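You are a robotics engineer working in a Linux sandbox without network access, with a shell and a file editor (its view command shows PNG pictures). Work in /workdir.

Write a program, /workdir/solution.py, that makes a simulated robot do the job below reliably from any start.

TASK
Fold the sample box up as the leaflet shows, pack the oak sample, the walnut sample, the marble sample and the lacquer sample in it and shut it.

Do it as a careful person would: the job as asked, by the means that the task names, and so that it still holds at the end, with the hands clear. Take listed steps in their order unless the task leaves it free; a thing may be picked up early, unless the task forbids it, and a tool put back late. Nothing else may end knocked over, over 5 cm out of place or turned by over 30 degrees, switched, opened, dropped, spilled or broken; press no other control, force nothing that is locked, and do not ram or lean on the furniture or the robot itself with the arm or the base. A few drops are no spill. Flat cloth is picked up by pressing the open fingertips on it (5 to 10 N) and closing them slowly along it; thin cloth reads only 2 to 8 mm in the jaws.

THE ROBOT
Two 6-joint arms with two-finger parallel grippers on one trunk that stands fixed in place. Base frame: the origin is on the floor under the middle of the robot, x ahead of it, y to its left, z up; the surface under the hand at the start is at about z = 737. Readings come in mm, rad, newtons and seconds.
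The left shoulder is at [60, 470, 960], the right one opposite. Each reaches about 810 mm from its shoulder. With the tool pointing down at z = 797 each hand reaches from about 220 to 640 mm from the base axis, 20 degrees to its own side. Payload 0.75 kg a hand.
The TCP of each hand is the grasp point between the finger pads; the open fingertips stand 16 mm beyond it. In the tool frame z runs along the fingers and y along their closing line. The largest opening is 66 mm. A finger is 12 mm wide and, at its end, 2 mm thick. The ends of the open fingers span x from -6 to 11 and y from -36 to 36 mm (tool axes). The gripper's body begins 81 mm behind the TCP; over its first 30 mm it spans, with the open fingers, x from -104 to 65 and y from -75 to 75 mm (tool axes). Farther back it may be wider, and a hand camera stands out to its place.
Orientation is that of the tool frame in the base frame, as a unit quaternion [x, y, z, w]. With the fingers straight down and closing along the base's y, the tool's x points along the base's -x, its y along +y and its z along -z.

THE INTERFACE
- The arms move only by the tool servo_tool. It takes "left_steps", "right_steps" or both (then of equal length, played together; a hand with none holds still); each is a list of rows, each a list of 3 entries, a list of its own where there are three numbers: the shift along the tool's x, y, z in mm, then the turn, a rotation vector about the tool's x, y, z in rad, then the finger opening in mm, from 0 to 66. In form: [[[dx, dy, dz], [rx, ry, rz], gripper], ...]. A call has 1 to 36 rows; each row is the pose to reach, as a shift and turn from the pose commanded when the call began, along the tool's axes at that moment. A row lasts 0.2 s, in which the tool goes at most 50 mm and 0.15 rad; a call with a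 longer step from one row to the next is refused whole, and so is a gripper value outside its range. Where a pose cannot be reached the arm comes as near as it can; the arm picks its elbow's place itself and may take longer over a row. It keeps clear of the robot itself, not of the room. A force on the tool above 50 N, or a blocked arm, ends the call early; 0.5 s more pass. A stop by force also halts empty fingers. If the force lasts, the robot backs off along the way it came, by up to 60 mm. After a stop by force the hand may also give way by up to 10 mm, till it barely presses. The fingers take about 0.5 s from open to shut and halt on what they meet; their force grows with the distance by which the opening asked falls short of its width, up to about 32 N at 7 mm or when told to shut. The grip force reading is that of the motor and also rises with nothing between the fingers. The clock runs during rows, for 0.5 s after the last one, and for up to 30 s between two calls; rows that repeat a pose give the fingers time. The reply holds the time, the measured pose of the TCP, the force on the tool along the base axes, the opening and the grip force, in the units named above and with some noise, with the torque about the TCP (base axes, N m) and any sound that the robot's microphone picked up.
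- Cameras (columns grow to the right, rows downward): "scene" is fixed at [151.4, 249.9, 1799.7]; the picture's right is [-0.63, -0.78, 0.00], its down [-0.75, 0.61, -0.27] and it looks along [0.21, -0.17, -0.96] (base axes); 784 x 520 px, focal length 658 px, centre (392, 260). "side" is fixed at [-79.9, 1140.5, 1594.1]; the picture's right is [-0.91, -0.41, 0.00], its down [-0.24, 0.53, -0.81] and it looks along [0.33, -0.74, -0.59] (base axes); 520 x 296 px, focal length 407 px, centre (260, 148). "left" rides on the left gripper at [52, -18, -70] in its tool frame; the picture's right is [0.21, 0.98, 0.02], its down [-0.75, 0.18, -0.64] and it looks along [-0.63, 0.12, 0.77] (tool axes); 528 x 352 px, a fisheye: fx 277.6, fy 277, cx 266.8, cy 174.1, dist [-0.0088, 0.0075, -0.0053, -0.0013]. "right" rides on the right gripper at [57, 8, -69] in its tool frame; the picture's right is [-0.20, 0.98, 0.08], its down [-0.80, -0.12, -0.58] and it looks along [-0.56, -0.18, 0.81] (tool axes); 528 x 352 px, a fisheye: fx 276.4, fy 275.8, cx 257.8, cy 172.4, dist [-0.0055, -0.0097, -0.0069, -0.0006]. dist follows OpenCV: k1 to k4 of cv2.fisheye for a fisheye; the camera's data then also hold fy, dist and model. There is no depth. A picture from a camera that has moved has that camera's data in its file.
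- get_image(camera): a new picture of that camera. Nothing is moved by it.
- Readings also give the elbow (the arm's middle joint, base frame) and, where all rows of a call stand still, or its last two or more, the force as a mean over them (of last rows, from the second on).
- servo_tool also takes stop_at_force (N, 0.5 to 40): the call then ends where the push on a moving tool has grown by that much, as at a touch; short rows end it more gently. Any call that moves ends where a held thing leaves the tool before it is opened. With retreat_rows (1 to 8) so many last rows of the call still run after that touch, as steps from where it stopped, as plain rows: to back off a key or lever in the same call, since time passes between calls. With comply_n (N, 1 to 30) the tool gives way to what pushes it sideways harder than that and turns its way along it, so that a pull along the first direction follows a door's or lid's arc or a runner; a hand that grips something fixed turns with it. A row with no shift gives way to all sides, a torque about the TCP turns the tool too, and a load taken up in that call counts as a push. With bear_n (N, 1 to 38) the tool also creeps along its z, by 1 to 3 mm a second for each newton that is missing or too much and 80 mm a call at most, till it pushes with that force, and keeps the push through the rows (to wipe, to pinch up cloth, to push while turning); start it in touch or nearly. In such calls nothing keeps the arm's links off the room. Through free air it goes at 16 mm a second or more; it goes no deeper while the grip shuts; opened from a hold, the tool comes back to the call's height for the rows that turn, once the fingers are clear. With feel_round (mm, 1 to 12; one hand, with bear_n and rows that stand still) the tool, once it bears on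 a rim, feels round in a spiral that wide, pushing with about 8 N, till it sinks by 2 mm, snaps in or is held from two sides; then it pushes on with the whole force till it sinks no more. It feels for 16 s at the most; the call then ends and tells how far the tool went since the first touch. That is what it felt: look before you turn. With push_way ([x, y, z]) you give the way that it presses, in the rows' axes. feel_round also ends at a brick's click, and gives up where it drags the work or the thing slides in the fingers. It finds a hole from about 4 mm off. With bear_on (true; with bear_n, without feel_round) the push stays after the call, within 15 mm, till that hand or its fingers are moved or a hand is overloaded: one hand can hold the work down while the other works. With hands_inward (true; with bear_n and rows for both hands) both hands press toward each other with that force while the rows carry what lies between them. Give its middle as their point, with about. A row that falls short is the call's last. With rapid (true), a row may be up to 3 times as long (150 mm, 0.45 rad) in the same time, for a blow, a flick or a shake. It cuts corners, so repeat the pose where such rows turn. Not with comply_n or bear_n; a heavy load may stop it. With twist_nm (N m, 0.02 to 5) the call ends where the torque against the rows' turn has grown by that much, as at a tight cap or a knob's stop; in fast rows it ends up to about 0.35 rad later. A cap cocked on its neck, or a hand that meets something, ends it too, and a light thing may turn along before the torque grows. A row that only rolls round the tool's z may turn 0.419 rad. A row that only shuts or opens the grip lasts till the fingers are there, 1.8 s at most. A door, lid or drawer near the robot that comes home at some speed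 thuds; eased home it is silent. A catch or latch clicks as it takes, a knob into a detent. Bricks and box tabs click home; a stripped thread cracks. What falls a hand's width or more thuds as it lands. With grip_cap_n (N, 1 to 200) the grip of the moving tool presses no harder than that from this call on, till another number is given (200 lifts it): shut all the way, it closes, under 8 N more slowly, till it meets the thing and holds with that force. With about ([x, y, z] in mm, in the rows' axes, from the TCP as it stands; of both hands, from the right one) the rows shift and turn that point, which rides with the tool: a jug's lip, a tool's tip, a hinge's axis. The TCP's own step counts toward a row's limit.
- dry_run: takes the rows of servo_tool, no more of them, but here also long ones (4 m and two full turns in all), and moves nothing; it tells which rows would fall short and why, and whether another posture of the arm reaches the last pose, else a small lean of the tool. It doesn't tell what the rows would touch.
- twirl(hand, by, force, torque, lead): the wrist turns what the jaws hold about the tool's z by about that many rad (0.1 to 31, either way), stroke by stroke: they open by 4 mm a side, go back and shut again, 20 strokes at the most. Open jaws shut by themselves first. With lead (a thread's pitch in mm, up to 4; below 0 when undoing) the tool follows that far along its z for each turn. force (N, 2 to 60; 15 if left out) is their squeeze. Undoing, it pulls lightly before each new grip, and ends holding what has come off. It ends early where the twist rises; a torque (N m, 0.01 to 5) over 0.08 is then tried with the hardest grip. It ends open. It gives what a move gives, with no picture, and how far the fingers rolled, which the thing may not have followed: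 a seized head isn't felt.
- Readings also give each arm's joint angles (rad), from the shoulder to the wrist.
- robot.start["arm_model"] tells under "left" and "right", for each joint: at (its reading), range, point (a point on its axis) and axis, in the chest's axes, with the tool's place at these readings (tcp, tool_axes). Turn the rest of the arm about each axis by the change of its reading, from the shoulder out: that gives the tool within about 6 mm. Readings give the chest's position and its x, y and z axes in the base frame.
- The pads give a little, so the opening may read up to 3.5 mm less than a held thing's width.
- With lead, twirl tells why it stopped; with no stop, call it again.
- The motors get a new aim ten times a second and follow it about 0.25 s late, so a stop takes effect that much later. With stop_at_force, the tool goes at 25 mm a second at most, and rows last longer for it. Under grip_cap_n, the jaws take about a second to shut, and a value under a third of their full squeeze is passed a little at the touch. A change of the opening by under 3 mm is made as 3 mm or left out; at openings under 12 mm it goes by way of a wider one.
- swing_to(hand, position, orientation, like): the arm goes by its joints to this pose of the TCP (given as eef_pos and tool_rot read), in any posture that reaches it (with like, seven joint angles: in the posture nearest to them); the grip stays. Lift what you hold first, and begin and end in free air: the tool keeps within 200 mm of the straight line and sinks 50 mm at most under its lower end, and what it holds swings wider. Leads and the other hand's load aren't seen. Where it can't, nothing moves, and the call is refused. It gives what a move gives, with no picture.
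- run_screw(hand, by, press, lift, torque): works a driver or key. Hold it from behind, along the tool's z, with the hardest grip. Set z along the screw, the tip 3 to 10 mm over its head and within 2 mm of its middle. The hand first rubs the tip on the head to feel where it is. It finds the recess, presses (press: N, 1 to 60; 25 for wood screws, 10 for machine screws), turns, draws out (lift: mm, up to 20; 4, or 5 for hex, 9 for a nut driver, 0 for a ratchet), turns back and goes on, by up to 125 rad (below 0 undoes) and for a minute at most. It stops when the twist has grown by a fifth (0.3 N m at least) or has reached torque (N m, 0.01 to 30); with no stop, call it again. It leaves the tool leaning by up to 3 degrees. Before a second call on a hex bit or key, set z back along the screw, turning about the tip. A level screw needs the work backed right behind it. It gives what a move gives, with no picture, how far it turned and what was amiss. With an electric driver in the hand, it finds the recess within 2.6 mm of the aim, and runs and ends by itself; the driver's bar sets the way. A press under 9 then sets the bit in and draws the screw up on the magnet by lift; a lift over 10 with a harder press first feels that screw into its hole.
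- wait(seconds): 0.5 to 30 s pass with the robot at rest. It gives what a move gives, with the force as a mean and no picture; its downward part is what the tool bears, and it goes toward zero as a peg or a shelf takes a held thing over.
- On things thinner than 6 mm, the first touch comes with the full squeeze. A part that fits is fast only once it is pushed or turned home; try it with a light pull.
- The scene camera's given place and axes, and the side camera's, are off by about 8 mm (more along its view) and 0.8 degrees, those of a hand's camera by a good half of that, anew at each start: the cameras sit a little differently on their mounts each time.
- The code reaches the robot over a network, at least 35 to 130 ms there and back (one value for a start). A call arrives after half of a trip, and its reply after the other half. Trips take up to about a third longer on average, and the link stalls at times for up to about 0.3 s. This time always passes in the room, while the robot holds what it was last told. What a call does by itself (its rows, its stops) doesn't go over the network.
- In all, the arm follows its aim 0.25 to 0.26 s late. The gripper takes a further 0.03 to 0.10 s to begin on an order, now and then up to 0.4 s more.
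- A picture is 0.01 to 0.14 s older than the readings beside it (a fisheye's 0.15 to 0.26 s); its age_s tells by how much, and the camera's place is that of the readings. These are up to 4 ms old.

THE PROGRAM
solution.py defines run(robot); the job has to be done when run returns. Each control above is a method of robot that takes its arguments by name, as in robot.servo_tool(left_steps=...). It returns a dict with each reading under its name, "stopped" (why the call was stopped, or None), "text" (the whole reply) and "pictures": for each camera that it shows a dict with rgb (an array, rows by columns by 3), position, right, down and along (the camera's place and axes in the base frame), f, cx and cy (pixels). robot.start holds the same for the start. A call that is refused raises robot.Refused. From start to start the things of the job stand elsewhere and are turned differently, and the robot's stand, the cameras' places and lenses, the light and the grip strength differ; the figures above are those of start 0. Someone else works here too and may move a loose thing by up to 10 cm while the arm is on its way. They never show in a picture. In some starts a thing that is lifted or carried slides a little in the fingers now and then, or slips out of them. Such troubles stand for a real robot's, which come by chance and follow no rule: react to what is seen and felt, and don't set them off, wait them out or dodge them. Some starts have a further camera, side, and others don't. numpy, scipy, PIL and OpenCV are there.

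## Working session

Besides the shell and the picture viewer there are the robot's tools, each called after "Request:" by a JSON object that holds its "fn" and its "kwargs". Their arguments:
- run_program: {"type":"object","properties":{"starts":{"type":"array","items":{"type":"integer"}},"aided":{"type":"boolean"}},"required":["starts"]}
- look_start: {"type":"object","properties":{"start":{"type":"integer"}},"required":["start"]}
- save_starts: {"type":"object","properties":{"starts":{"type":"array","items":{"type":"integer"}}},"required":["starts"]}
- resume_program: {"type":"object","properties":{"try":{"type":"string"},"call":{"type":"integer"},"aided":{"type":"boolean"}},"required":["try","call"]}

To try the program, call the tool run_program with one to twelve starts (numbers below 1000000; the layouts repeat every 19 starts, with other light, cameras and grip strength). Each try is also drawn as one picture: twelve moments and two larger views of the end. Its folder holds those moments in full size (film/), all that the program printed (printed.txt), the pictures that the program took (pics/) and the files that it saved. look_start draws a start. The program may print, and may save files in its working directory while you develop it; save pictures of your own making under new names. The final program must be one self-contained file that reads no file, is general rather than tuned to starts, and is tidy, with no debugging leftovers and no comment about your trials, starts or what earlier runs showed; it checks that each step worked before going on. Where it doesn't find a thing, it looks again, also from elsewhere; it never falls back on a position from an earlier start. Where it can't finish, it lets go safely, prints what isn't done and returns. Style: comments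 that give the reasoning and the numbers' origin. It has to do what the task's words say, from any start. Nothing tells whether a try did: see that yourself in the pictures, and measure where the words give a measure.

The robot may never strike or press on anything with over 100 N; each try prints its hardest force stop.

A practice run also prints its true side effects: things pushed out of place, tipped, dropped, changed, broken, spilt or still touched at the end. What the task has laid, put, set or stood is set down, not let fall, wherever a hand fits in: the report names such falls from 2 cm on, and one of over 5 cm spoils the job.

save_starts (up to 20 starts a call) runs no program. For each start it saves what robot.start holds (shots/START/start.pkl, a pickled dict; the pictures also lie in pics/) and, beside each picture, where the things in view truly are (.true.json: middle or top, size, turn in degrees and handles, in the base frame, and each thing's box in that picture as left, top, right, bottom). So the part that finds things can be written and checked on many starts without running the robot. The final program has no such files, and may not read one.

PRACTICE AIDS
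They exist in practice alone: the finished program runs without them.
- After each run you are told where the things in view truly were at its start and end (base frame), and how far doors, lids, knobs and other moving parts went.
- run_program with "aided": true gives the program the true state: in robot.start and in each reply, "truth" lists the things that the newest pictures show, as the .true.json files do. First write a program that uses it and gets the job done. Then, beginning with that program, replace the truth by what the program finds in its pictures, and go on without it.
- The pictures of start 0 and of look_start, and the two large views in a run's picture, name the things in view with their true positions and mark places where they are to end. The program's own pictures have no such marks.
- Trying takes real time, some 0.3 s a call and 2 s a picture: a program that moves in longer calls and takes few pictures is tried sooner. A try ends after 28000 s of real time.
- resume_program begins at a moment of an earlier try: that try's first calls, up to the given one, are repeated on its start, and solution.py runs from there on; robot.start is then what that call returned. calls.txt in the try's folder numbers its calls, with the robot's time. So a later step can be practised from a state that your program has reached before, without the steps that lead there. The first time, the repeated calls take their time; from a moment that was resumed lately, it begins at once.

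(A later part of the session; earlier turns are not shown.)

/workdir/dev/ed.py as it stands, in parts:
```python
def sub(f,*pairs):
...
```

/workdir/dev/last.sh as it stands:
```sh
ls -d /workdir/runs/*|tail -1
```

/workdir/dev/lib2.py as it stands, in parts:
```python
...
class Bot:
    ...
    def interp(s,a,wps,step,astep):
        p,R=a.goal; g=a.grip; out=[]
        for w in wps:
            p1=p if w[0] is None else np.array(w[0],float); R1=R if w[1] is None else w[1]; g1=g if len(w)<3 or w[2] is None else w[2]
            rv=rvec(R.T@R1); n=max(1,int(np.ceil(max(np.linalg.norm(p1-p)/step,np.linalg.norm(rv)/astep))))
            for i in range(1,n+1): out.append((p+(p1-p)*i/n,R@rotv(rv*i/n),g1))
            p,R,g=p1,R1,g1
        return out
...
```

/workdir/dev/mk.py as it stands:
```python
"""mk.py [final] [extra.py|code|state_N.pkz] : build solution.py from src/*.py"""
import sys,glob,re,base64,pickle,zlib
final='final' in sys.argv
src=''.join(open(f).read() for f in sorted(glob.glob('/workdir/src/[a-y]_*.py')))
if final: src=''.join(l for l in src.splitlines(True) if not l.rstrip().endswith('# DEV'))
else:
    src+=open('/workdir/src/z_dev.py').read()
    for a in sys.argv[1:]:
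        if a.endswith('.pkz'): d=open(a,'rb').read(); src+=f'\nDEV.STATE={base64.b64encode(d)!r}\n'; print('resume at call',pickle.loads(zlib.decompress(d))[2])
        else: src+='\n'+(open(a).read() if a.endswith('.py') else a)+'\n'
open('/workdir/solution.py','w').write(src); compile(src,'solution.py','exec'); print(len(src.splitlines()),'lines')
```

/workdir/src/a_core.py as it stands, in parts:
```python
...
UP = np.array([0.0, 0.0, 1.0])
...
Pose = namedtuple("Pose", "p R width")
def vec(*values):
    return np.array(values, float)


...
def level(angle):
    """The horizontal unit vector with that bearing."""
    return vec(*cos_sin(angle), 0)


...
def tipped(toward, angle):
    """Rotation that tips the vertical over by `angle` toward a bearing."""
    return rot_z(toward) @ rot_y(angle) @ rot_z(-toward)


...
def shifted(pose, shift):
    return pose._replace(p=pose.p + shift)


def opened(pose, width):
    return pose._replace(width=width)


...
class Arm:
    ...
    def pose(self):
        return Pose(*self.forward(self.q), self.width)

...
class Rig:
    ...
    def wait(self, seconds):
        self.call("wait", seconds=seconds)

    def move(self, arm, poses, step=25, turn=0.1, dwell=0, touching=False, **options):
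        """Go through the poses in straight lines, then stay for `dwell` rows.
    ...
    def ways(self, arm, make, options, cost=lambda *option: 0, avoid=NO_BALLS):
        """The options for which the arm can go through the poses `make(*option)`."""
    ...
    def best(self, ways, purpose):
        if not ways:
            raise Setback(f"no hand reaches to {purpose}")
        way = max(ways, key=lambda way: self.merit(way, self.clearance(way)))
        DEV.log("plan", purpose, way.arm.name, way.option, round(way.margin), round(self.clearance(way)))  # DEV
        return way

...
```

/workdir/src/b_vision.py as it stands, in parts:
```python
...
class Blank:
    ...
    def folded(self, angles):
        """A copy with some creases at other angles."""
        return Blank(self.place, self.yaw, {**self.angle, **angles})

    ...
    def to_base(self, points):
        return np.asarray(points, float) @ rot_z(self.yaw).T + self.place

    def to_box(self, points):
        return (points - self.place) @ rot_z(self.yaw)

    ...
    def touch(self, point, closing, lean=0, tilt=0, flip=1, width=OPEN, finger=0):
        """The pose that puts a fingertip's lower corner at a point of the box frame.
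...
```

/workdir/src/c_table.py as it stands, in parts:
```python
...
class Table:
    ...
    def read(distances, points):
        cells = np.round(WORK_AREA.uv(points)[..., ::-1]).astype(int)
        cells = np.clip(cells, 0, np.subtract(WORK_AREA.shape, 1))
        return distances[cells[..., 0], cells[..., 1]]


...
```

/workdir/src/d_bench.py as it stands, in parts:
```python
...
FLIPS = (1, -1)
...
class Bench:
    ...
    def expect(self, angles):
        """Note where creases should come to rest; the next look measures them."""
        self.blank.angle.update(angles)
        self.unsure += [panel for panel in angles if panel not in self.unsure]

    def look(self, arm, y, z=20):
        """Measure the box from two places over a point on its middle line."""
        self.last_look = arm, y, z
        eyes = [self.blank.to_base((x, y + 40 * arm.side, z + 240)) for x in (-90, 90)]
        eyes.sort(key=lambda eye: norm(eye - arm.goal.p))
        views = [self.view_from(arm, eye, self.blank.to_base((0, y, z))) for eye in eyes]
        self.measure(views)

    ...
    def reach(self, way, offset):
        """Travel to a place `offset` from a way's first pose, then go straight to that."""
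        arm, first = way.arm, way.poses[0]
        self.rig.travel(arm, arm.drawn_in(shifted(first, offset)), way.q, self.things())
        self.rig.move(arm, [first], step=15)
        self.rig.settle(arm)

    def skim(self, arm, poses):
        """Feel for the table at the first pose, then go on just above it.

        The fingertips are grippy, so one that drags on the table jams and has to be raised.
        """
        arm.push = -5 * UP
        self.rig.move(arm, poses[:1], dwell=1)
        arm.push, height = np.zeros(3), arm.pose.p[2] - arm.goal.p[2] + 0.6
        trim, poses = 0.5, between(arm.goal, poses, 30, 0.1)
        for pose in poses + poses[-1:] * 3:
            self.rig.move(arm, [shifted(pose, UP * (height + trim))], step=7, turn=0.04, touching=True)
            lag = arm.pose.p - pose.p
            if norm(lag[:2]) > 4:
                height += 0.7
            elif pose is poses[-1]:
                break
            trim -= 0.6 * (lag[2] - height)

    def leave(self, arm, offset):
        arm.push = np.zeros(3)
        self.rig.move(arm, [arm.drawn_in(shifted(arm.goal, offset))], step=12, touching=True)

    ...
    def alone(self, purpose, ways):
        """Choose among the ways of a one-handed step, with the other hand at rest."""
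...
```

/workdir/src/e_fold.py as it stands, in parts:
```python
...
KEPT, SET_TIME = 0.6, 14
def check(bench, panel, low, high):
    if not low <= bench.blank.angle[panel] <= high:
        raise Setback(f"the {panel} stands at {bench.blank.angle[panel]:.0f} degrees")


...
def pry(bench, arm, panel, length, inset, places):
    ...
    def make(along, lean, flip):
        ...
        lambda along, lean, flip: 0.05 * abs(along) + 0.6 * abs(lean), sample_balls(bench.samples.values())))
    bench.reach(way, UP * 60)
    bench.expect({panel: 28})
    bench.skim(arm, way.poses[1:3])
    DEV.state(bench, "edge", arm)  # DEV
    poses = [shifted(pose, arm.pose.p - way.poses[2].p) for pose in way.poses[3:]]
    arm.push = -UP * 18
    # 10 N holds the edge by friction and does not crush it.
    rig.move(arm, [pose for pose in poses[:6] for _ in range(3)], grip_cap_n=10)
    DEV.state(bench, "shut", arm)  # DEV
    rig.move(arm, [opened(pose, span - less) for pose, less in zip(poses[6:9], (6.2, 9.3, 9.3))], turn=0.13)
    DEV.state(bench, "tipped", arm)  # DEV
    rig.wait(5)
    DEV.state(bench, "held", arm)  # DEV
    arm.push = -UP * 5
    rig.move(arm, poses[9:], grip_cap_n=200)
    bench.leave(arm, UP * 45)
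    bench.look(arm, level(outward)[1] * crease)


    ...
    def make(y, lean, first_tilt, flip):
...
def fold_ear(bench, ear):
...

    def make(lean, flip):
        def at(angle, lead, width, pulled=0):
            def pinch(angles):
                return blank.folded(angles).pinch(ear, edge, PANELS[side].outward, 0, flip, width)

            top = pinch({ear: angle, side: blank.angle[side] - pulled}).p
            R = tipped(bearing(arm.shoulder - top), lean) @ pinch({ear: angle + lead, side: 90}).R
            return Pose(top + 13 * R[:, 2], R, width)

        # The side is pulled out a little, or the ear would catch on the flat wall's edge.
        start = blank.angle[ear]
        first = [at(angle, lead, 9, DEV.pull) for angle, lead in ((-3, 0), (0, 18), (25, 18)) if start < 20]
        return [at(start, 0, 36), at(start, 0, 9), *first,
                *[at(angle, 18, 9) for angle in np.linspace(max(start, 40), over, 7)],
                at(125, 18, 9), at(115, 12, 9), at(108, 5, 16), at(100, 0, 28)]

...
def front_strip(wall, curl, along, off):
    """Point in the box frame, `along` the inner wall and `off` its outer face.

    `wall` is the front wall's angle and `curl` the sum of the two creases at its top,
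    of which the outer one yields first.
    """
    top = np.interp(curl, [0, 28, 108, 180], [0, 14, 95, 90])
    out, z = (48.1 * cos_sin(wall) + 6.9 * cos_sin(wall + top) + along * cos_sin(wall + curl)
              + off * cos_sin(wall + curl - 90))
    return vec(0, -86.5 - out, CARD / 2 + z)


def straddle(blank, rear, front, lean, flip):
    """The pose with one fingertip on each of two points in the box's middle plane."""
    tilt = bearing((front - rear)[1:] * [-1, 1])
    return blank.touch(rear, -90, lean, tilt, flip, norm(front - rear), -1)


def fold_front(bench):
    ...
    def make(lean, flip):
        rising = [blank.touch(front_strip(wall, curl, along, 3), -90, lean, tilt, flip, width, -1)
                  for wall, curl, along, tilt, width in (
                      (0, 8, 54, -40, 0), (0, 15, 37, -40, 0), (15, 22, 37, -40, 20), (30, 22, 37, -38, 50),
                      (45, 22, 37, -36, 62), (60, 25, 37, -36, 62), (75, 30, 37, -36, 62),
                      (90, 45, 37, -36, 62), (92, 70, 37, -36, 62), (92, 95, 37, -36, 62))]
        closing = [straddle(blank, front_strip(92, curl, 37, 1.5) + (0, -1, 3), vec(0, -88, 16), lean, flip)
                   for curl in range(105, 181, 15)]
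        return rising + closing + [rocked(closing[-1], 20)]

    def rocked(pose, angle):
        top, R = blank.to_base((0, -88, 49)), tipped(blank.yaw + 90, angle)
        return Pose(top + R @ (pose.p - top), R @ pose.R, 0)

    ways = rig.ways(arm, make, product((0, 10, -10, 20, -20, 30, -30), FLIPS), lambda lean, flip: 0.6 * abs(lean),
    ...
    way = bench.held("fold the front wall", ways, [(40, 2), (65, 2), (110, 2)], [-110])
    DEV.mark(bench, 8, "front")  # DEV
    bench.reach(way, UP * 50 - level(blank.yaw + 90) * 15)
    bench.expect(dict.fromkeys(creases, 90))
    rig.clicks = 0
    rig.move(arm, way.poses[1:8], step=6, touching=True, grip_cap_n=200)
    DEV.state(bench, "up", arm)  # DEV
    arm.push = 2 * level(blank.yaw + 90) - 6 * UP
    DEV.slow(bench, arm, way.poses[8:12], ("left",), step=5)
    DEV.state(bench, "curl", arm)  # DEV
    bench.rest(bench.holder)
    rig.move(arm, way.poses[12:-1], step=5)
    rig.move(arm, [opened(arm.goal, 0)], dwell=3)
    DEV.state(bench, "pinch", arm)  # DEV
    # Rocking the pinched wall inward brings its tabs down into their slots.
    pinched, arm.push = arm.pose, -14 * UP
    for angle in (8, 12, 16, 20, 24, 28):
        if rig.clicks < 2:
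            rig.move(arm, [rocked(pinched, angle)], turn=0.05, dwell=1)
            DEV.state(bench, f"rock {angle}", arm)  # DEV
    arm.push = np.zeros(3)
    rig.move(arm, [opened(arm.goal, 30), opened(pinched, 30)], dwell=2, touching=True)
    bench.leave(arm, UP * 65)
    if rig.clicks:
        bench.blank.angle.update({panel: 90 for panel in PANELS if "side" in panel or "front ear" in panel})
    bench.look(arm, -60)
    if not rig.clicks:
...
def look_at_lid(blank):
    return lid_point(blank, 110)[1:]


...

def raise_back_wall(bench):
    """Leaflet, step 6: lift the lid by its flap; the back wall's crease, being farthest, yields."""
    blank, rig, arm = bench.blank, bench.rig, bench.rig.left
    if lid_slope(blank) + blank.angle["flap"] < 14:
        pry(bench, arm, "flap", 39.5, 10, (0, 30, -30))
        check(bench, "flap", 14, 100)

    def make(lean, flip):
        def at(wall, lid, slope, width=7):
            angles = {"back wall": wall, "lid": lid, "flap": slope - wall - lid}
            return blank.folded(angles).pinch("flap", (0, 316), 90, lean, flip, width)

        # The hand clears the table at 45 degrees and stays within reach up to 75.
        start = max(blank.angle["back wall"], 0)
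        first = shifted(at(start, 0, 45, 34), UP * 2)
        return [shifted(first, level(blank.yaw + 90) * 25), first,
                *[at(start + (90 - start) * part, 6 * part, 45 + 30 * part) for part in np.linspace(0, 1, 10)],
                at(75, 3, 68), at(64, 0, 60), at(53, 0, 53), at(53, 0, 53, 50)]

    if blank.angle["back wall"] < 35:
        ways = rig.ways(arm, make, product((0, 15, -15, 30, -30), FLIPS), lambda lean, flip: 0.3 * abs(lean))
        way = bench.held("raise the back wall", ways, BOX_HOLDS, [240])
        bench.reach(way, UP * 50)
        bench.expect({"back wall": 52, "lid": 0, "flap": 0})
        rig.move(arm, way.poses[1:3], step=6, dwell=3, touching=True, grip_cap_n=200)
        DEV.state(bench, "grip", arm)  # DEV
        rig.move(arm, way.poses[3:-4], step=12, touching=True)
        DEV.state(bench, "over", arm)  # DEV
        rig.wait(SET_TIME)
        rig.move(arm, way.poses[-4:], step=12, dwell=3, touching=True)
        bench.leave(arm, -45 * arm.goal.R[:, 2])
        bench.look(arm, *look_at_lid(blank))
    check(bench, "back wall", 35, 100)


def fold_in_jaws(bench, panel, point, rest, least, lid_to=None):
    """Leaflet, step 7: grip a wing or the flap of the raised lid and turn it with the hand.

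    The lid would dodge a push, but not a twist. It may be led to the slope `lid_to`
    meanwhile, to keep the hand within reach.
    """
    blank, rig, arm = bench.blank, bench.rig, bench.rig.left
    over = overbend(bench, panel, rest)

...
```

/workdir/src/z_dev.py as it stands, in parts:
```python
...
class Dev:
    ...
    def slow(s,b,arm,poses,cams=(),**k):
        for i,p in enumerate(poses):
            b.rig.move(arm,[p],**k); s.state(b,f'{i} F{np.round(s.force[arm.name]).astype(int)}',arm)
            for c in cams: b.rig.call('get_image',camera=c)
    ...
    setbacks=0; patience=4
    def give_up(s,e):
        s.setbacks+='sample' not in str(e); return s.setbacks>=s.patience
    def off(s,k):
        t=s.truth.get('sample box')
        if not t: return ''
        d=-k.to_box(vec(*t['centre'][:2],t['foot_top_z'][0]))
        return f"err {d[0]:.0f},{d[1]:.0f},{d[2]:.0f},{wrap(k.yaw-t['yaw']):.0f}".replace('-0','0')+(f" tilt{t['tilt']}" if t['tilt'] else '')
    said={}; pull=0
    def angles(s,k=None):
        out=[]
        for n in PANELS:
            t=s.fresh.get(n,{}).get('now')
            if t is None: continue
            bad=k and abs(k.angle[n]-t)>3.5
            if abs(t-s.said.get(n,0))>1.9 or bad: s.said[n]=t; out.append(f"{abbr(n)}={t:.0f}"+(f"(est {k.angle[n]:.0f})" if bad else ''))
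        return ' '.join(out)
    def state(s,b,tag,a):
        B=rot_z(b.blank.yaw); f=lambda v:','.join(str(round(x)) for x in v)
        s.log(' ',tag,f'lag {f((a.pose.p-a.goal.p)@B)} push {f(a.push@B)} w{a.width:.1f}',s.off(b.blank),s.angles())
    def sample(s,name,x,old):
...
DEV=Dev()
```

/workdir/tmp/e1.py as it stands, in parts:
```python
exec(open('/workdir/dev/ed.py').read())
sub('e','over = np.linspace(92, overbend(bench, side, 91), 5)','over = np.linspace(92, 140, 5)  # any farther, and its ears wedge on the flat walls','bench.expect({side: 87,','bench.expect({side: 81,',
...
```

```bash
cd /workdir && cat dev/ed.py && cat > /tmp/p.py <<'E'
exec(open('/workdir/dev/ed.py').read())
sub('e',
'''    `wall` is the front wall's angle and `curl` the sum of the two creases at its top,
    of which the outer one yields first.
    """
    top = np.interp(curl, [0, 28, 108, 180], [0, 14, 95, 90])
''','''    `wall` is the front wall's angle and `curl` the sum of the two creases at its top,
    of which the outer one takes about a third.
    """
    top = curl / 3
''',
('''    def make(lean, flip):
        rising = [blank.touch(front_strip(wall, curl, along, 3)''','''        return rising + closing'''),
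'''    def make(lean, flip):
        # The strip may start half folded. The fingertip leads it once it slopes by less than
        # 36 degrees, and keeps the wall short of upright, or that would wedge between the sides.
        wall_now, curl_now = blank.angle["front wall"], max(sum(map(blank.angle.get, creases[1:])), 20)
        path = [(0, curl_now - 12, 54, -40, 0), (0, curl_now - 5, 37, -40, 0)] + [
            (wall, max(curl, curl_now), 37, tilt, width) for wall, curl, tilt, width in (
                (15, 22, -40, 20), (30, 22, -38, 50), (45, 22, -36, 62), (60, 25, -36, 62),
                (75, 30, -36, 62), (87, 45, -36, 62), (86, 70, -36, 62), (86, 95, -36, 62))]
        rising = [blank.touch(front_strip(max(wall, wall_now), curl, along, 3), -90, lean, tilt, flip, width, -1)
                  for wall, curl, along, tilt, width in path]
        closing = [straddle(blank, front_strip(89, curl, 37, 1.5) + (0, -1, 3), vec(0, -88, 16), lean, flip)
                   for curl in range(105, 181, 15)]
''',
'''    DEV.slow(bench, arm, way.poses[8:12], ("left",), step=5)
''','''    DEV.slow(bench, arm, way.poses[8:12], step=5)
''',
'''    rig.move(arm, way.poses[12:-1], step=5)
''','''    DEV.slow(bench, arm, way.poses[12:-1], step=5)
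''',
'''    for angle in (8, 12, 16, 20, 24, 28):
        if rig.clicks < 2:
''','''    for angle in (8, 12, 16, 20, 24, 28):
        if rig.clicks < 2 and 5 < arm.width < 14:
''')
E
python3 /tmp/p.py && sed -n '/def make(lean, flip):/,/def rocked/p' src/e_fold.py | tail -22; python3 dev/mk.py runs/058_start4/state_8.pkz "DEV.cheat=True;DEV.patience=1;DEV.last=8"
```

```text
def sub(f,*pairs):
    import glob
    p=glob.glob(f'/workdir/src/{f}_*.py')[0] if len(f)==1 else f; s=open(p).read()
    for a,b in zip(pairs[::2],pairs[1::2]):
        if isinstance(a,tuple):
            i=s.index(a[0]); j=s.index(a[1],i+1) if a[1] else len(s); s=s[:i]+b+s[j:]
        else:
            assert s.count(a)==1,(s.count(a),a); s=s.replace(a,b)
    open(p,'w').write(s)
                straddle(blank, vec(0, -53, 64), vec(0, -83, 56), lean, flip),
                straddle(blank, vec(0, -53, 51), vec(0, -83, 51), lean, flip)]

    way = rig.best(rig.ways(arm, make, product((0, 10, -10, 20, -20, 30, -30), FLIPS),
                            lambda lean, flip: 0.4 * abs(lean)), "tuck the flap in")
    bench.reach(way, -45 * way.poses[0].R[:, 2])
    bench.expect({"back wall": 90, "lid": 90})
    rig.move(arm, way.poses[1:5], step=10, touching=True, grip_cap_n=200)
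    DEV.state(bench, "low", arm)  # DEV
    arm.push = 5 * level(blank.yaw + 90) - 2 * UP
    rig.move(arm, way.poses[5:8], step=4, dwell=2)
    rig.insist(arm)
    DEV.state(bench, "bent", arm)  # DEV
    rig.move(arm, way.poses[8:10], step=4)
    DEV.state(bench, "in", arm)  # DEV
    arm.push = -4 * UP
    rig.move(arm, way.poses[10:], step=4)
    rig.insist(arm)
    DEV.state(bench, "flush", arm)  # DEV
    rig.wait(SET_TIME)
    blank.angle["flap"] = 90
    bench.leave(arm, UP * 50)
resume at call 325
2125 lines
```

Request:
{"fn": "resume_program", "kwargs": {"try": "058_start4", "call": 325, "aided": true}}

```text
start 4: the program ran to its end; ended at 947 s after 56 calls; force stops 0; side effects: none; picture: runs/061_start4/film.png
truly, at the start (base frame, mm): sample box middle [411.0, 119.0, 733.0], turned 6.0 degrees; oak sample middle [558.0, -128.0, 740.0], turned 19.0 degrees; sample box inside top [411.0, 120.0, 734.0], turned 6.0 degrees; walnut sample middle [422.0, -217.0, 740.0], turned -43.0 degrees; marble sample middle [517.0, -280.0, 740.0], turned -156.0 degrees; lacquer sample middle [331.0, -157.0, 740.0], turned 121.0 degrees; sample box left front ear middle [309.0, -6.0, 733.0], turned to -0.0 degrees (shut 90.0, open 0.0); sample box left side middle [296.0, 105.0, 733.0], turned to 0.0 degrees (shut 90.0, open 0.0); sample box front wall middle [424.0, 8.0, 733.0], turned to -0.0 degrees (shut 90.0, open 0.0); sample box wall top middle [427.0, -19.0, 733.0], turned to -0.0 degrees (shut 90.0, open 0.0); sample box inner wall middle [430.0, -45.0, 733.0], turned to 0.0 degrees (shut 90.0, open 0.0); sample box left back ear middle [284.0, 215.0, 733.0], turned to 0.0 degrees (shut 90.0, open 0.0); sample box back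 wall middle [399.0, 229.0, 733.0], turned to -0.0 degrees (shut 90.0, open 0.0); sample box right front ear middle [539.0, 20.0, 733.0], turned to -0.0 degrees (shut 90.0, open 0.0); sample box right side middle [526.0, 132.0, 733.0], turned to 0.0 degrees (shut 90.0, open 0.0); sample box left lid wing middle [281.0, 325.0, 733.0], turned to 0.0 degrees (shut 90.0, open 0.0)
truly, at the end (base frame, mm): sample box middle [391.0, -39.0, 733.0], turned 3.0 degrees; oak sample middle [571.0, -210.0, 740.0], turned -63.0 degrees; sample box inside top [391.0, -37.0, 734.0], turned 3.0 degrees; walnut sample middle [289.0, -289.0, 740.0], turned -51.0 degrees; marble sample middle [517.0, -280.0, 740.0], turned -156.0 degrees; lacquer sample middle [318.0, -391.0, 740.0], turned 107.0 degrees; sample box lid flap middle [377.0, 278.0, 733.0], turned to 1.4 degrees (shut 90.0, open 0.0); sample box wall top middle [397.0, -155.0, 774.0], turned to 32.9 degrees (shut 90.0, open 0.0); sample box left lid wing middle [276.0, 176.0, 733.0], turned to 0.6 degrees (shut 90.0, open 0.0); sample box inner wall middle [396.0, -134.0, 787.0], turned to 70.5 degrees (shut 90.0, open 0.0); sample box left front ear middle [329.0, -127.0, 761.0], turned to 85.2 degrees (shut 90.0, open 0.0); sample box lid middle [382.0, 177.0, 733.0], turned to 0.0 degrees (shut 90.0, open 0.0); sample box front wall middle [396.0, -140.0, 752.0], turned to 52.3 degrees (shut 90.0, open 0.0); sample box right lid wing middle [487.0, 185.0, 733.0], turned to 1.0 degrees (shut 90.0, open 0.0); sample box right front ear middle [462.0, -121.0, 761.0], turned to 87.1 degrees (shut 90.0, open 0.0); sample box left side middle [296.0, -43.0, 757.0], turned to 81.5 degrees (shut 90.0, open 0.0)
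truly, parts that move: sample box left front ear turns from 90 (shut) to 0 (open) degrees: -0 at the start, -0 to 92.6 on the way, 85.2 at the end; sample box left side turns from 90 (shut) to 0 (open) degrees: 0 at the start, 0 to 88 on the way, 81.5 at the end; sample box front wall turns from 90 (shut) to 0 (open) degrees: -0 at the start, -0.1 to 90.7 on the way, 52.3 at the end; sample box wall top turns from 90 (shut) to 0 (open) degrees: -0 at the start, -0 to 63.8 on the way, 32.9 at the end; sample box inner wall turns from 90 (shut) to 0 (open) degrees: 0 at the start, 0 to 123.3 on the way, 70.5 at the end; sample box left back ear turns from 90 (shut) to 0 (open) degrees: 0 at the start, 0 to 93.2 on the way, 92.8 at the end; sample box back wall turns from 90 (shut) to 0 (open) degrees: -0 at the start, -3.1 to -0 on the way, -0 at the end; sample box right front ear turns from 90 (shut) to 0 (open) degrees: -0 at the start, -0 to 91.9 on the way, 87.1 at the end
Could not fold and lock the front wall: the front wall's tabs did not click home.
```

```bash
cd /workdir && cat $(dev/last.sh)/log.txt | cut -c1-200
```

```text
#325 ===== 8 fold and lock the front wall t=0
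#327 plan lift the inner wall right (0, 0, 1) 27 27
#333   edge lag 1,-1,-1 push 0,0,0 w66.0 err 0,-3,2,0 RS=77 LS=76 RFE=88 LFE=85 RBE=94 LBE=93
#334   shut lag 0,-2,0 push 0,0,-18 w60.5 err 0,-3,2,0 
#335   tipped lag 1,0,1 push 0,0,-18 w55.2 err -1,-4,2,0 WT=21 IW=35
#336   held lag 1,0,1 push 0,0,-18 w55.0 err -1,-4,2,0 WT=18 IW=39
#342   look 264 323  [395. -32.] 2 err 0,1,2,0 WT=6(est 0) IW=18(est 23)
#342 held fold the front wall (0, -1) 27 ((40, 2), 0, 15, -1, 66.0) 13 23 False
#351   look 218 262  [395. -33.] 3 err 0,0,2,1 WT=6(est 0)
#354   up lag 2,-1,2 push 0,0,0 w62.5 err -1,-2,2,1 FW=81 WT=16 IW=32 LFE=87
#355   0 F[-4 -4  7] lag 2,0,1 push 0,2,-6 w63.0 err -1,-2,2,1 WT=22 IW=49
#356   1 F[-4 -3 11] lag 2,2,4 push 0,2,-6 w63.2 err -1,-2,2,1 FW=84 WT=20 IW=68 RFE=91 LFE=92
#357   2 F[-3 -6 19] lag 3,1,9 push 0,2,-6 w54.2 err -1,-2,2,1 WT=16 IW=75
#358 !! servo_tool stopped in row 4 (right hand): the held thing left the tool; the commanded pose is now the measured one
#359   3 F[ 0 -2  2] lag 4,2,7 push 0,2,-6 w45.2 err -2,-2,2,0 FW=91 IW=86 RS=81 LS=82
#359   curl lag 4,2,7 push 0,2,-6 w45.2 err -2,-2,2,0 
#362 !! servo_tool stopped in row 3 (right hand): the held thing left the tool; the commanded pose is now the measured one
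#363   0 F[-4 -5 10] lag 1,2,2 push 0,2,-6 w36.8 err 1,-3,2,1 WT=20 IW=109 RS=84 LS=84
#364   1 F[-8 -8 13] lag 1,5,4 push 0,2,-6 w28.0 err 1,-3,2,1 WT=27 IW=113 LFE=90
#365   2 F[-7 -5 12] lag 1,7,5 push 0,2,-6 w23.2 err 1,-4,2,1 WT=31 IW=117
#366   3 F[7 6 3] lag 0,3,4 push 0,2,-6 w14.5 err 2,-2,2,0 tilt13 WT=43 IW=123 BW=-2 RS=87 LS=87
#367   pinch lag -2,1,2 push 0,2,-6 w8.0 err 4,-1,1,0 tilt23 WT=57
#368   rock 8 lag -2,0,0 push 0,0,-14 w8.0 err 6,2,2,0 tilt15 IW=121
#369   rock 12 lag -2,3,0 push 0,0,-14 w8.0 err 6,1,2,0 tilt12 
#370   rock 16 lag -2,6,0 push 0,0,-14 w8.0 err 6,0,2,0 tilt9 
#371   rock 20 lag -2,6,0 push 0,0,-14 w8.0 err 6,3,2,0 tilt4 
#372   rock 24 lag -2,6,-1 push 0,0,-14 w8.0 err 7,5,2,-1 WT=59
#373   rock 28 lag -2,7,-2 push 0,0,-14 w8.5 err 7,7,2,0 WT=64 IW=116 BW=0
#380   look 332 437  [391. -39.] 3 err 0,0,2,0 FW=52 WT=33 IW=70 RS=81 LS=82 RFE=87 LFE=85
#380 SETBACK the front wall's tabs did not click home
```

```bash
cd /workdir && cat > /tmp/p.py <<'E'
exec(open('/workdir/dev/ed.py').read())
sub('e','vec(0, -88, 16), lean','vec(0, -88, 19.5), lean')
E
python3 /tmp/p.py; python3 dev/mk.py runs/058_start4/state_8.pkz "DEV.cheat=True;DEV.patience=1;DEV.last=12"
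```

```text
resume at call 325
2125 lines
```

Request:
{"fn": "resume_program", "kwargs": {"try": "058_start4", "call": 325, "aided": true}}

```text
start 4: the program ran to its end; ended at 983 s after 75 calls; force stops 0; side effects: none; picture: runs/062_start4/film.png
truly, at the start (base frame, mm): sample box middle [411.0, 119.0, 733.0], turned 6.0 degrees; oak sample middle [558.0, -128.0, 740.0], turned 19.0 degrees; sample box inside top [411.0, 120.0, 734.0], turned 6.0 degrees; walnut sample middle [422.0, -217.0, 740.0], turned -43.0 degrees; marble sample middle [517.0, -280.0, 740.0], turned -156.0 degrees; lacquer sample middle [331.0, -157.0, 740.0], turned 121.0 degrees; sample box left front ear middle [309.0, -6.0, 733.0], turned to -0.0 degrees (shut 90.0, open 0.0); sample box left side middle [296.0, 105.0, 733.0], turned to 0.0 degrees (shut 90.0, open 0.0); sample box front wall middle [424.0, 8.0, 733.0], turned to -0.0 degrees (shut 90.0, open 0.0); sample box wall top middle [427.0, -19.0, 733.0], turned to -0.0 degrees (shut 90.0, open 0.0); sample box inner wall middle [430.0, -45.0, 733.0], turned to 0.0 degrees (shut 90.0, open 0.0); sample box left back ear middle [284.0, 215.0, 733.0], turned to 0.0 degrees (shut 90.0, open 0.0); sample box back wall middle [399.0, 229.0, 733.0], turned to -0.0 degrees (shut 90.0, open 0.0); sample box right front ear middle [539.0, 20.0, 733.0], turned to -0.0 degrees (shut 90.0, open 0.0); sample box right side middle [526.0, 132.0, 733.0], turned to 0.0 degrees (shut 90.0, open 0.0); sample box left lid wing middle [281.0, 325.0, 733.0], turned to 0.0 degrees (shut 90.0, open 0.0)
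truly, at the end (base frame, mm): sample box middle [401.0, -39.0, 733.0], turned 1.0 degrees; oak sample middle [571.0, -210.0, 740.0], turned -63.0 degrees; sample box inside top [401.0, -37.0, 734.0], turned 1.0 degrees; walnut sample middle [289.0, -289.0, 740.0], turned -51.0 degrees; marble sample middle [517.0, -280.0, 740.0], turned -156.0 degrees; lacquer sample middle [318.0, -391.0, 740.0], turned 107.0 degrees; sample box lid flap middle [395.0, 278.0, 733.0], turned to 0.1 degrees (shut 90.0, open 0.0); sample box left lid wing middle [291.0, 179.0, 733.0], turned to 0.0 degrees (shut 90.0, open 0.0); sample box lid middle [397.0, 177.0, 733.0], turned to 0.0 degrees (shut 90.0, open 0.0); sample box left front ear middle [339.0, -123.0, 757.0], turned to 89.6 degrees (shut 90.0, open 0.0); sample box wall top middle [402.0, -122.0, 781.0], turned to 79.7 degrees (shut 90.0, open 0.0); sample box front wall middle [402.0, -126.0, 757.0], turned to 89.5 degrees (shut 90.0, open 0.0); sample box inner wall middle [402.0, -119.0, 758.0], turned to 99.3 degrees (shut 90.0, open 0.0); sample box right lid wing middle [503.0, 182.0, 733.0], turned to 0.0 degrees (shut 90.0, open 0.0); sample box right front ear middle [465.0, -121.0, 757.0], turned to 89.6 degrees (shut 90.0, open 0.0); sample box left back ear middle [334.0, 42.0, 757.0], turned to 93.1 degrees (shut 90.0, open 0.0)
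truly, parts that move: sample box left front ear turns from 90 (shut) to 0 (open) degrees: -0 at the start, -0 to 99.2 on the way, 89.6 at the end; sample box left side turns from 90 (shut) to 0 (open) degrees: 0 at the start, 0 to 88.8 on the way, 88.8 at the end; sample box front wall turns from 90 (shut) to 0 (open) degrees: -0 at the start, -0.1 to 92 on the way, 89.5 at the end; sample box wall top turns from 90 (shut) to 0 (open) degrees: -0 at the start, -0 to 81.4 on the way, 79.7 at the end; sample box inner wall turns from 90 (shut) to 0 (open) degrees: 0 at the start, 0 to 124.2 on the way, 99.3 at the end; sample box left back ear turns from 90 (shut) to 0 (open) degrees: 0 at the start, 0 to 93.2 on the way, 93.1 at the end; sample box back wall turns from 90 (shut) to 0 (open) degrees: -0 at the start, -1.7 to -0 on the way, -0 at the end; sample box right front ear turns from 90 (shut) to 0 (open) degrees: -0 at the start, -0 to 98.8 on the way, 89.6 at the end
Could not raise the back wall: the flap stands at 0 degrees.
```

```bash
cd /workdir && cat $(dev/last.sh)/log.txt | cut -c1-170 | tail -n +10
```

```text
#357   up lag 1,1,2 push 0,0,0 w61.5 err -3,-2,2,1 FW=81 WT=15 IW=34 LFE=87
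#358   0 F[-4 -5  7] lag 1,1,1 push 0,2,-6 w62.0 err -3,-2,2,1 WT=20 IW=53
#359   1 F[-4 -3 11] lag 1,4,4 push 0,2,-6 w62.2 err -3,-2,2,1 FW=85 WT=18 IW=68 RFE=92 LFE=93
#360   2 F[ -8 -12  23] lag 2,4,8 push 0,2,-6 w51.0 err -3,-2,2,1 FW=92 WT=13 IW=71 RFE=98 LFE=99
#361 !! servo_tool stopped in row 3 (right hand): the held thing left the tool; the commanded pose is now the measured one
#362   3 F[-2 -8 11] lag 3,4,12 push 0,2,-6 w43.0 err -4,-2,2,1 WT=15 IW=78 RS=79 LS=79
#362   curl lag 3,4,12 push 0,2,-6 w43.0 err -4,-2,2,1 
#365   0 F[-5 -6 17] lag 3,8,12 push 0,2,-6 w35.5 err -4,-8,2,0 FW=87 WT=11 IW=102 RS=82 LS=82 RFE=89 LFE=89
#366 !! servo_tool stopped in row 2 (right hand): the held thing left the tool; the commanded pose is now the measured one
#367   1 F[-6 -5 15] lag 2,8,8 push 0,2,-6 w26.2 err -3,-9,2,0 FW=90 WT=21 IW=118 RS=85 LS=85
#368   2 F[-4 -3 14] lag 2,10,8 push 0,2,-6 w18.2 err -3,-9,2,0 WT=34
#369   3 F[-5 -2 13] lag 2,11,8 push 0,2,-6 w12.5 err -3,-8,2,0 tilt1 WT=44 IW=124 RS=87 LS=87
#370   pinch lag 2,9,6 push 0,2,-6 w8.5 err -3,-8,2,0 tilt2 WT=54
#371   rock 8 lag 0,3,1 push 0,0,-14 w9.2 err -3,-7,2,1 WT=64 IW=116
#372   rock 12 lag 0,4,1 push 0,0,-14 w10.8 err -3,-7,2,1 WT=71 IW=109
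#373   rock 16 lag 0,5,1 push 0,0,-14 w12.5 err -3,-7,2,1 WT=79 IW=102
#374 !! servo_tool heard: click, click
#374   rock 20 lag 0,6,1 push 0,0,-14 w14.5 err -3,-7,2,1 WT=81 IW=99
#381   look 366 504  [396. -28.] 2 err -1,-1,2,0 
#381 ===== 9 raise the back wall t=944
#382 plan lift the flap left (0, 0, 1) 33 33
#390   edge lag 1,-1,3 push 0,0,0 w52.5 err 0,5,2,0 
#391   shut lag 0,2,-2 push 0,0,-18 w43.8 err 0,7,2,0 
#392   tipped lag 7,0,-2 push 0,0,-18 w39.5 err -3,9,2,1 
#393   held lag 7,0,-2 push 0,0,-18 w39.5 err -3,9,2,1 
#399   look 331 341  [400. -38.] 1 err -1,1,2,0 
#399 SETBACK the flap stands at 0 degrees
```

```bash
cd /workdir && cat > /tmp/p.py <<'E'
exec(open('/workdir/dev/ed.py').read())
sub('e','''    for angle in (8, 12, 16, 20, 24, 28):
        if rig.clicks < 2 and 5 < arm.width < 14:
''','''    for angle in (8, 12, 16, 20, 24, 28):
        if rig.clicks < 2 and 5 < pinched.width < 14:
''',
'''    rig.move(arm, [pose for pose in poses[:6] for _ in range(3)], grip_cap_n=10)
''','''    DEV.slow(bench, arm, poses[:6], dwell=2, grip_cap_n=10)
''',
'''    rig.move(arm, [opened(pose, span - less) for pose, less in zip(poses[6:9], (6.2, 9.3, 9.3))], turn=0.13)
''','''    DEV.slow(bench, arm, [opened(pose, span - less) for pose, less in zip(poses[6:9], (6.2, 9.3, 9.3))], turn=0.13)
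''')
sub('z','''w{a.width:.1f}',s.off(b.blank),s.angles())''','''w{a.width:.1f}',s.off(b.blank),s.angles(),*([b.blank.to_box(a.pose.p+k*a.pose.R[:,1]*a.width/2) for k in(1,-1)] if s.tips else []))''',
'said={}; pull=0','said={}; pull=0; tips=False')
E
python3 /tmp/p.py; python3 dev/mk.py runs/062_start4/state_9.pkz "DEV.cheat=True;DEV.patience=2;DEV.last=12;DEV.tips=True"
```

```text
resume at call 381
2125 lines
```

Request:
{"fn": "resume_program", "kwargs": {"try": "062_start4", "call": 381, "aided": true}}

```text
start 4: the program ran to its end; ended at 1044 s after 55 calls; force stops 0; side effects: none; picture: runs/063_start4/film.png
truly, at the start (base frame, mm): sample box middle [411.0, 119.0, 733.0], turned 6.0 degrees; oak sample middle [558.0, -128.0, 740.0], turned 19.0 degrees; sample box inside top [411.0, 120.0, 734.0], turned 6.0 degrees; walnut sample middle [422.0, -217.0, 740.0], turned -43.0 degrees; marble sample middle [517.0, -280.0, 740.0], turned -156.0 degrees; lacquer sample middle [331.0, -157.0, 740.0], turned 121.0 degrees; sample box left front ear middle [309.0, -6.0, 733.0], turned to -0.0 degrees (shut 90.0, open 0.0); sample box left side middle [296.0, 105.0, 733.0], turned to 0.0 degrees (shut 90.0, open 0.0); sample box front wall middle [424.0, 8.0, 733.0], turned to -0.0 degrees (shut 90.0, open 0.0); sample box wall top middle [427.0, -19.0, 733.0], turned to -0.0 degrees (shut 90.0, open 0.0); sample box inner wall middle [430.0, -45.0, 733.0], turned to 0.0 degrees (shut 90.0, open 0.0); sample box left back ear middle [284.0, 215.0, 733.0], turned to 0.0 degrees (shut 90.0, open 0.0); sample box back wall middle [399.0, 229.0, 733.0], turned to -0.0 degrees (shut 90.0, open 0.0); sample box right front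 ear middle [539.0, 20.0, 733.0], turned to -0.0 degrees (shut 90.0, open 0.0); sample box right side middle [526.0, 132.0, 733.0], turned to 0.0 degrees (shut 90.0, open 0.0); sample box left lid wing middle [281.0, 325.0, 733.0], turned to 0.0 degrees (shut 90.0, open 0.0)
truly, at the end (base frame, mm): sample box middle [408.0, -45.0, 733.0], turned 0.0 degrees; oak sample middle [571.0, -210.0, 740.0], turned -63.0 degrees; sample box inside top [408.0, -43.0, 734.0], turned 0.0 degrees; walnut sample middle [289.0, -289.0, 740.0], turned -51.0 degrees; marble sample middle [517.0, -280.0, 740.0], turned -156.0 degrees; lacquer sample middle [318.0, -391.0, 740.0], turned 107.0 degrees; sample box lid flap middle [407.0, 272.0, 737.0], turned to 13.6 degrees (shut 90.0, open 0.0); sample box left lid wing middle [302.0, 175.0, 733.0], turned to 0.1 degrees (shut 90.0, open 0.0); sample box left front ear middle [345.0, -128.0, 757.0], turned to 89.6 degrees (shut 90.0, open 0.0); sample box wall top middle [408.0, -128.0, 781.0], turned to 79.7 degrees (shut 90.0, open 0.0); sample box lid middle [408.0, 172.0, 733.0], turned to 0.0 degrees (shut 90.0, open 0.0); sample box front wall middle [408.0, -132.0, 757.0], turned to 89.5 degrees (shut 90.0, open 0.0); sample box inner wall middle [408.0, -124.0, 758.0], turned to 99.3 degrees (shut 90.0, open 0.0); sample box right front ear middle [471.0, -128.0, 757.0], turned to 89.6 degrees (shut 90.0, open 0.0); sample box right lid wing middle [513.0, 175.0, 733.0], turned to 0.1 degrees (shut 90.0, open 0.0); sample box left side middle [316.0, -45.0, 757.0], turned to 88.8 degrees (shut 90.0, open 0.0)
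truly, parts that move: sample box left front ear turns from 90 (shut) to 0 (open) degrees: -0 at the start, -0 to 99.2 on the way, 89.6 at the end; sample box left side turns from 90 (shut) to 0 (open) degrees: 0 at the start, 0 to 88.8 on the way, 88.8 at the end; sample box front wall turns from 90 (shut) to 0 (open) degrees: -0 at the start, -0.1 to 92 on the way, 89.5 at the end; sample box wall top turns from 90 (shut) to 0 (open) degrees: -0 at the start, -0 to 81.4 on the way, 79.7 at the end; sample box inner wall turns from 90 (shut) to 0 (open) degrees: 0 at the start, 0 to 124.2 on the way, 99.3 at the end; sample box left back ear turns from 90 (shut) to 0 (open) degrees: 0 at the start, 0 to 93.2 on the way, 93 at the end; sample box back wall turns from 90 (shut) to 0 (open) degrees: -0 at the start, -1.7 to -0 on the way, -0 at the end; sample box right front ear turns from 90 (shut) to 0 (open) degrees: -0 at the start, -0 to 98.8 on the way, 89.6 at the end
Could not raise the back wall: the flap stands at 14 degrees.
```

```bash
cd /workdir && cat $(dev/last.sh)/log.txt | cut -c1-190
```

```text
#381 ===== 9 raise the back wall t=0
#382 plan lift the flap left (0, 0, 1) 33 33
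#390   edge lag 0,-3,2 push 0,0,0 w52.2 err -1,0,2,0 RS=89 LS=89 LFE=90 RBE=94 LBE=93 [ -0.3 326.9   4.2] [  0.7 275.2  11.3]
#391   0 F[-5  5 15] lag 0,0,-1 push 0,0,-18 w52.5 err -1,0,2,0  [ -0.8 327.6   2.9] [  0.3 275.2   6.5]
#392   1 F[-5  5 14] lag -1,1,-2 push 0,0,-18 w49.8 err 0,1,2,0  [ -0.8 326.9   2.9] [ -0.1 277.2   6.1]
#393   2 F[-2  5 11] lag -1,1,-2 push 0,0,-18 w49.5 err 0,1,2,0  [ -0.8 326.9   2.8] [  0.  277.4   4.6]
#394   3 F[-5  5 12] lag -1,1,-2 push 0,0,-18 w47.0 err 1,2,2,0  [ -0.9 326.    2.8] [ -0.1 279.    4.4]
#395   4 F[-4  6 10] lag -1,1,-3 push 0,0,-18 w46.5 err 1,2,2,0  [ -1.4 326.    2.9] [ -0.7 279.5   3.3]
#396   5 F[-3  6 10] lag -2,2,-3 push 0,0,-18 w44.0 err 1,3,2,0  [ -1.7 325.    2.8] [ -1.1 281.1   3.2]
#396   shut lag -2,2,-3 push 0,0,-18 w44.0 err 1,3,2,0  [ -1.7 325.    2.8] [ -1.1 281.1   3.2]
#397   0 F[-8  6  9] lag -1,1,-4 push 0,0,-18 w43.2 err 1,3,2,0  [ -0.8 323.   12. ] [  0.1 280.7   3. ]
#398   1 F[-7  7  5] lag 3,1,-4 push 0,0,-18 w40.0 err -1,3,2,0  [  2.7 316.3  21.8] [  3.9 280.6   3.7]
#399   2 F[-7  8  7] lag 6,0,-3 push 0,0,-18 w39.8 err -3,5,2,1  [  5.8 308.2  30.7] [  7.2 278.3   4.5]
#399   tipped lag 6,0,-3 push 0,0,-18 w39.8 err -3,5,2,1  [  5.8 308.2  30.7] [  7.2 278.3   4.5]
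#400   held lag 7,0,-3 push 0,0,-18 w39.5 err -3,5,2,1  [  6.  307.8  30.8] [  7.4 278.2   4.6]
#406   look 333 340  [400. -35.] 1 err 0,0,2,0 FW=90 WT=80 IW=99
#406 SETBACK the flap stands at 0 degrees
#411   look 329 375  [400. -35.] 1 err 0,0,2,0 
#411 plan lift the flap left (0, 0, 1) 33 33
#419   edge lag 2,-1,2 push 0,0,0 w52.8 err 0,8,2,0  [  2.5 330.1   1.9] [  2.4 277.7   8.3]
#420   0 F[-8  3 15] lag -1,1,-2 push 0,0,-18 w52.5 err 0,8,2,0  [  1.7 331.   -0.3] [  2.  278.6   2.5]
#421   1 F[-7  4 15] lag 0,1,-2 push 0,0,-18 w51.0 err 0,7,2,0  [  1.9 330.5  -0.2] [  2.1 279.6   2.4]
#422   2 F[-9  6 15] lag -1,1,-2 push 0,0,-18 w51.0 err 0,7,2,0  [  1.8 330.6   0.8] [  2.1 279.6   2.5]
#423   3 F[-6  4 16] lag 0,1,-2 push 0,0,-18 w51.0 err 0,7,2,0  [  1.9 330.6   0.9] [  2.1 279.6   2.4]
#424   4 F[-10   5  16] lag 0,1,-1 push 0,0,-18 w51.0 err 0,7,2,0 FL=4 [  1.9 330.6   2.3] [  2.2 279.6   2.5]
#425   5 F[-10   6  16] lag 0,1,-1 push 0,0,-18 w50.8 err 0,7,2,0  [  2.  330.5   2.3] [  2.3 279.7   2.5]
#425   shut lag 0,1,-1 push 0,0,-18 w50.8 err 0,7,2,0  [  2.  330.5   2.3] [  2.3 279.7   2.5]
#426   0 F[-10   4  15] lag 3,0,-1 push 0,0,-18 w49.8 err -2,7,2,0 FL=20 [  5.4 328.2  13.7] [  5.4 279.7   2.8]
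#427   1 F[-8  5  7] lag 7,1,-1 push 0,0,-18 w41.0 err -6,8,2,0 FL=14 [  8.9 319.3  22.7] [  9.7 283.    3.7]
#428   2 F[-9  9 10] lag 10,1,-1 push 0,0,-18 w40.2 err -7,9,2,1  [ 12.  311.9  31.1] [ 13.2 282.1   4. ]
#428   tipped lag 10,1,-1 push 0,0,-18 w40.2 err -7,9,2,1  [ 12.  311.9  31.1] [ 13.2 282.1   4. ]
#429   held lag 10,1,-1 push 0,0,-18 w40.2 err -7,9,2,1  [ 12.  311.8  31.1] [ 13.3 282.1   4. ]
#435   look 298 328  [407. -45.] 0 err -1,0,2,0 
#435 SETBACK the flap stands at 14 degrees
```

```bash
cd /workdir && sed -n '/^def tipped/,/^class Arm/p' src/a_core.py | head -70; cat > /tmp/p.py <<'E'
exec(open('/workdir/dev/ed.py').read())
sub('d','''        arm.push = -5 * UP
        self.rig.move(arm, poses[:1], dwell=1)''','''        arm.push = -12 * UP
        self.rig.move(arm, poses[:1], dwell=1)''')
sub('a','''def opened(pose, width):''','''def swung(pose, pivot, R):
    return Pose(pivot + R @ (pose.p - pivot), R @ pose.R, pose.width)


def opened(pose, width):''')
sub('e',
'''        top, R = blank.to_base((0, -88, 49)), tipped(blank.yaw + 90, angle)
        return Pose(top + R @ (pose.p - top), R @ pose.R, 0)
''','''        return swung(opened(pose, 0), blank.to_base((0, -88, 49)), tipped(blank.yaw + 90, angle))
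''',
('def raise_back_wall','def fold_in_jaws'),
'''def raise_back_wall(bench):
    """Leaflet, step 6: lift the lid by its flap; the back wall's crease, being farthest, yields.

    The right hand holds the front wall. It first tips the box by that, which lifts the
    flap far enough off the table for the left jaws to get round it.
    """
    blank, rig, arm, holder = bench.blank, bench.rig, bench.rig.left, bench.rig.right

    def hold(lean, flip):
        pose = blank.touch(vec(0, -83.3, 20), -90, lean, 0, flip, 30)
        return [pose, swung(opened(pose, 0), blank.to_base((0, -88, 0)), tipped(blank.yaw - 90, 6.5))]

    def make(lean, flip):
        def at(wall, lid, slope, width=7):
            angles = {"back wall": wall, "lid": lid, "flap": slope - wall - lid}
            return blank.folded(angles).pinch("flap", (0, 316), 90, lean, flip, width)

        # The hand clears the table at 45 degrees and stays within reach up to 75.
        start = max(blank.angle["back wall"], 0) + 5
        first = shifted(at(start, 0, 45, 60), -9 * UP)
        return [shifted(first, level(blank.yaw + 90) * 55), first,
                *[at(start + (90 - start) * part, 6 * part, 45 + 30 * part) for part in np.linspace(0, 1, 10)],
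                at(75, 3, 68), at(64, 0, 60), at(53, 0, 53), at(53, 0, 53, 50)]

    if blank.angle["back wall"] < 35:
        options = list(product((0, 15, -15, 30, -30), FLIPS))
        grip = bench.alone("hold the front wall", rig.ways(holder, hold, options, lambda lean, flip: abs(lean)))
        bench.reach(grip, UP * 50)
        way = rig.best(rig.ways(arm, make, options, lambda lean, flip: 0.3 * abs(lean)), "raise the back wall")
        bench.reach(way, UP * 40)
        bench.expect({"back wall": 52, "lid": 0, "flap": 0})
        rig.move(holder, [opened(holder.goal, 0)], dwell=3, touching=True, grip_cap_n=200)
        rig.move(holder, grip.poses[1:], turn=0.03, dwell=2)
        DEV.state(bench, "tipped", holder)  # DEV
        rig.move(arm, way.poses[1:2], step=8, dwell=1)
        DEV.state(bench, "round", arm)  # DEV
        rig.move(arm, way.poses[2:3], step=2, dwell=3, touching=True, grip_cap_n=200)
        DEV.state(bench, "grip", arm)  # DEV
        holder.push = -8 * UP
        rig.move(holder, [opened(grip.poses[0], 0)], turn=0.03)
        DEV.slow(bench, arm, way.poses[3:-4], step=12, touching=True)
        rig.wait(SET_TIME)
        DEV.slow(bench, arm, way.poses[-4:], step=12, dwell=3, touching=True)
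        bench.leave(arm, -45 * arm.goal.R[:, 2])
        holder.push = np.zeros(3)
        rig.move(holder, grip.poses[:1], dwell=2, touching=True)
        bench.leave(holder, UP * 50)
        bench.look(arm, *look_at_lid(blank))
    check(bench, "back wall", 35, 100)


''')
E
python3 /tmp/p.py; python3 dev/mk.py runs/062_start4/state_9.pkz "DEV.cheat=True;DEV.patience=1;DEV.last=12"
```

```text
def tipped(toward, angle):
    """Rotation that tips the vertical over by `angle` toward a bearing."""
    return rot_z(toward) @ rot_y(angle) @ rot_z(-toward)


def hand_axes(closing, lean=0, tilt=0, flip=1):
    """Axes of a hand that points down and closes along the bearing `closing`.

    `tilt` tips the hand's body away from that bearing, `lean` tips it sideways
    (both fingertips stay level), and `flip` = -1 turns it half round.
    """
    down = np.array([[0, flip, 0], [flip, 0, 0], [0, 0, -1.0]])
    return rot_z(closing) @ rot_y(-tilt) @ rot_x(-lean) @ down


def shifted(pose, shift):
    return pose._replace(p=pose.p + shift)


def opened(pose, width):
    return pose._replace(width=width)


def between(start, poses, step, turn):
    """The poses with others filled in, at most `step` mm and `turn` rad apart."""
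    filled = []
    for end in poses:
        swing = to_rotvec(start.R.T @ end.R)
        count = int(np.ceil(max(norm(end.p - start.p) / step, norm(swing) / turn, 1)))
        for part in np.arange(1, count + 1) / count:
            filled.append(Pose(start.p + (end.p - start.p) * part,
                               start.R @ from_rotvec(swing * part), end.width))
        start = end
    return filled


# ---------------------------------------------------------------- one arm

# Link lengths, the kink of the upper arm and the joint ranges, from the arm model.
UPPER_ARM, FOREARM, WRIST_TO_TIP, KINK = 305.85, 300.0, 215.7, 0.19595
JOINT_LOW = vec(-3.054, -1.815, 0.035, -3.054, -1.8326, -3.054)
JOINT_HIGH = vec(3.054, 1.2217, 3.107, 3.054, 2.199, 3.054)
TCP_TO_TIP, OPEN = 16.0, 66.0
# How the soft joints lag their command, identified from commands and readings:
# stiffness (N m/rad), sag per N m of gravity, and the dead band of friction (rad).
STIFFNESS = vec(200, 300, 400, 75, 100, 30)
SAG = vec(0, -0.0028, -0.0018, -0.0135, -0.0026, 0)
DEAD_BAND = vec(0.0022, 0.0077, 0.0072, 0.0005, 0.003, 0.0007)
DEAD_BAND_PER_LOAD = vec(0, 0.0015, 0, 0, 0, 0)
# Balls that cover the hand, measured in pictures of it: tool x, tool y (a finger's
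# from its pad), height above the fingertips, radius.
FINGER_BALLS = [(0, 2, 5, 6), (0, 5, 20, 12), (0, 10, 45, 19), (0, 12, 75, 26)]
BODY_BALLS = ([(0, y, 107, 27) for y in (-54, -20, 20, 54)]
              + [(0, 0, height, 40) for height in (145, 185, 216)]
              + [(58, 0, 97, 25), (-55, 0, 135, 33), (-80, 0, 135, 33)])


class Arm:
resume at call 381
2144 lines
```

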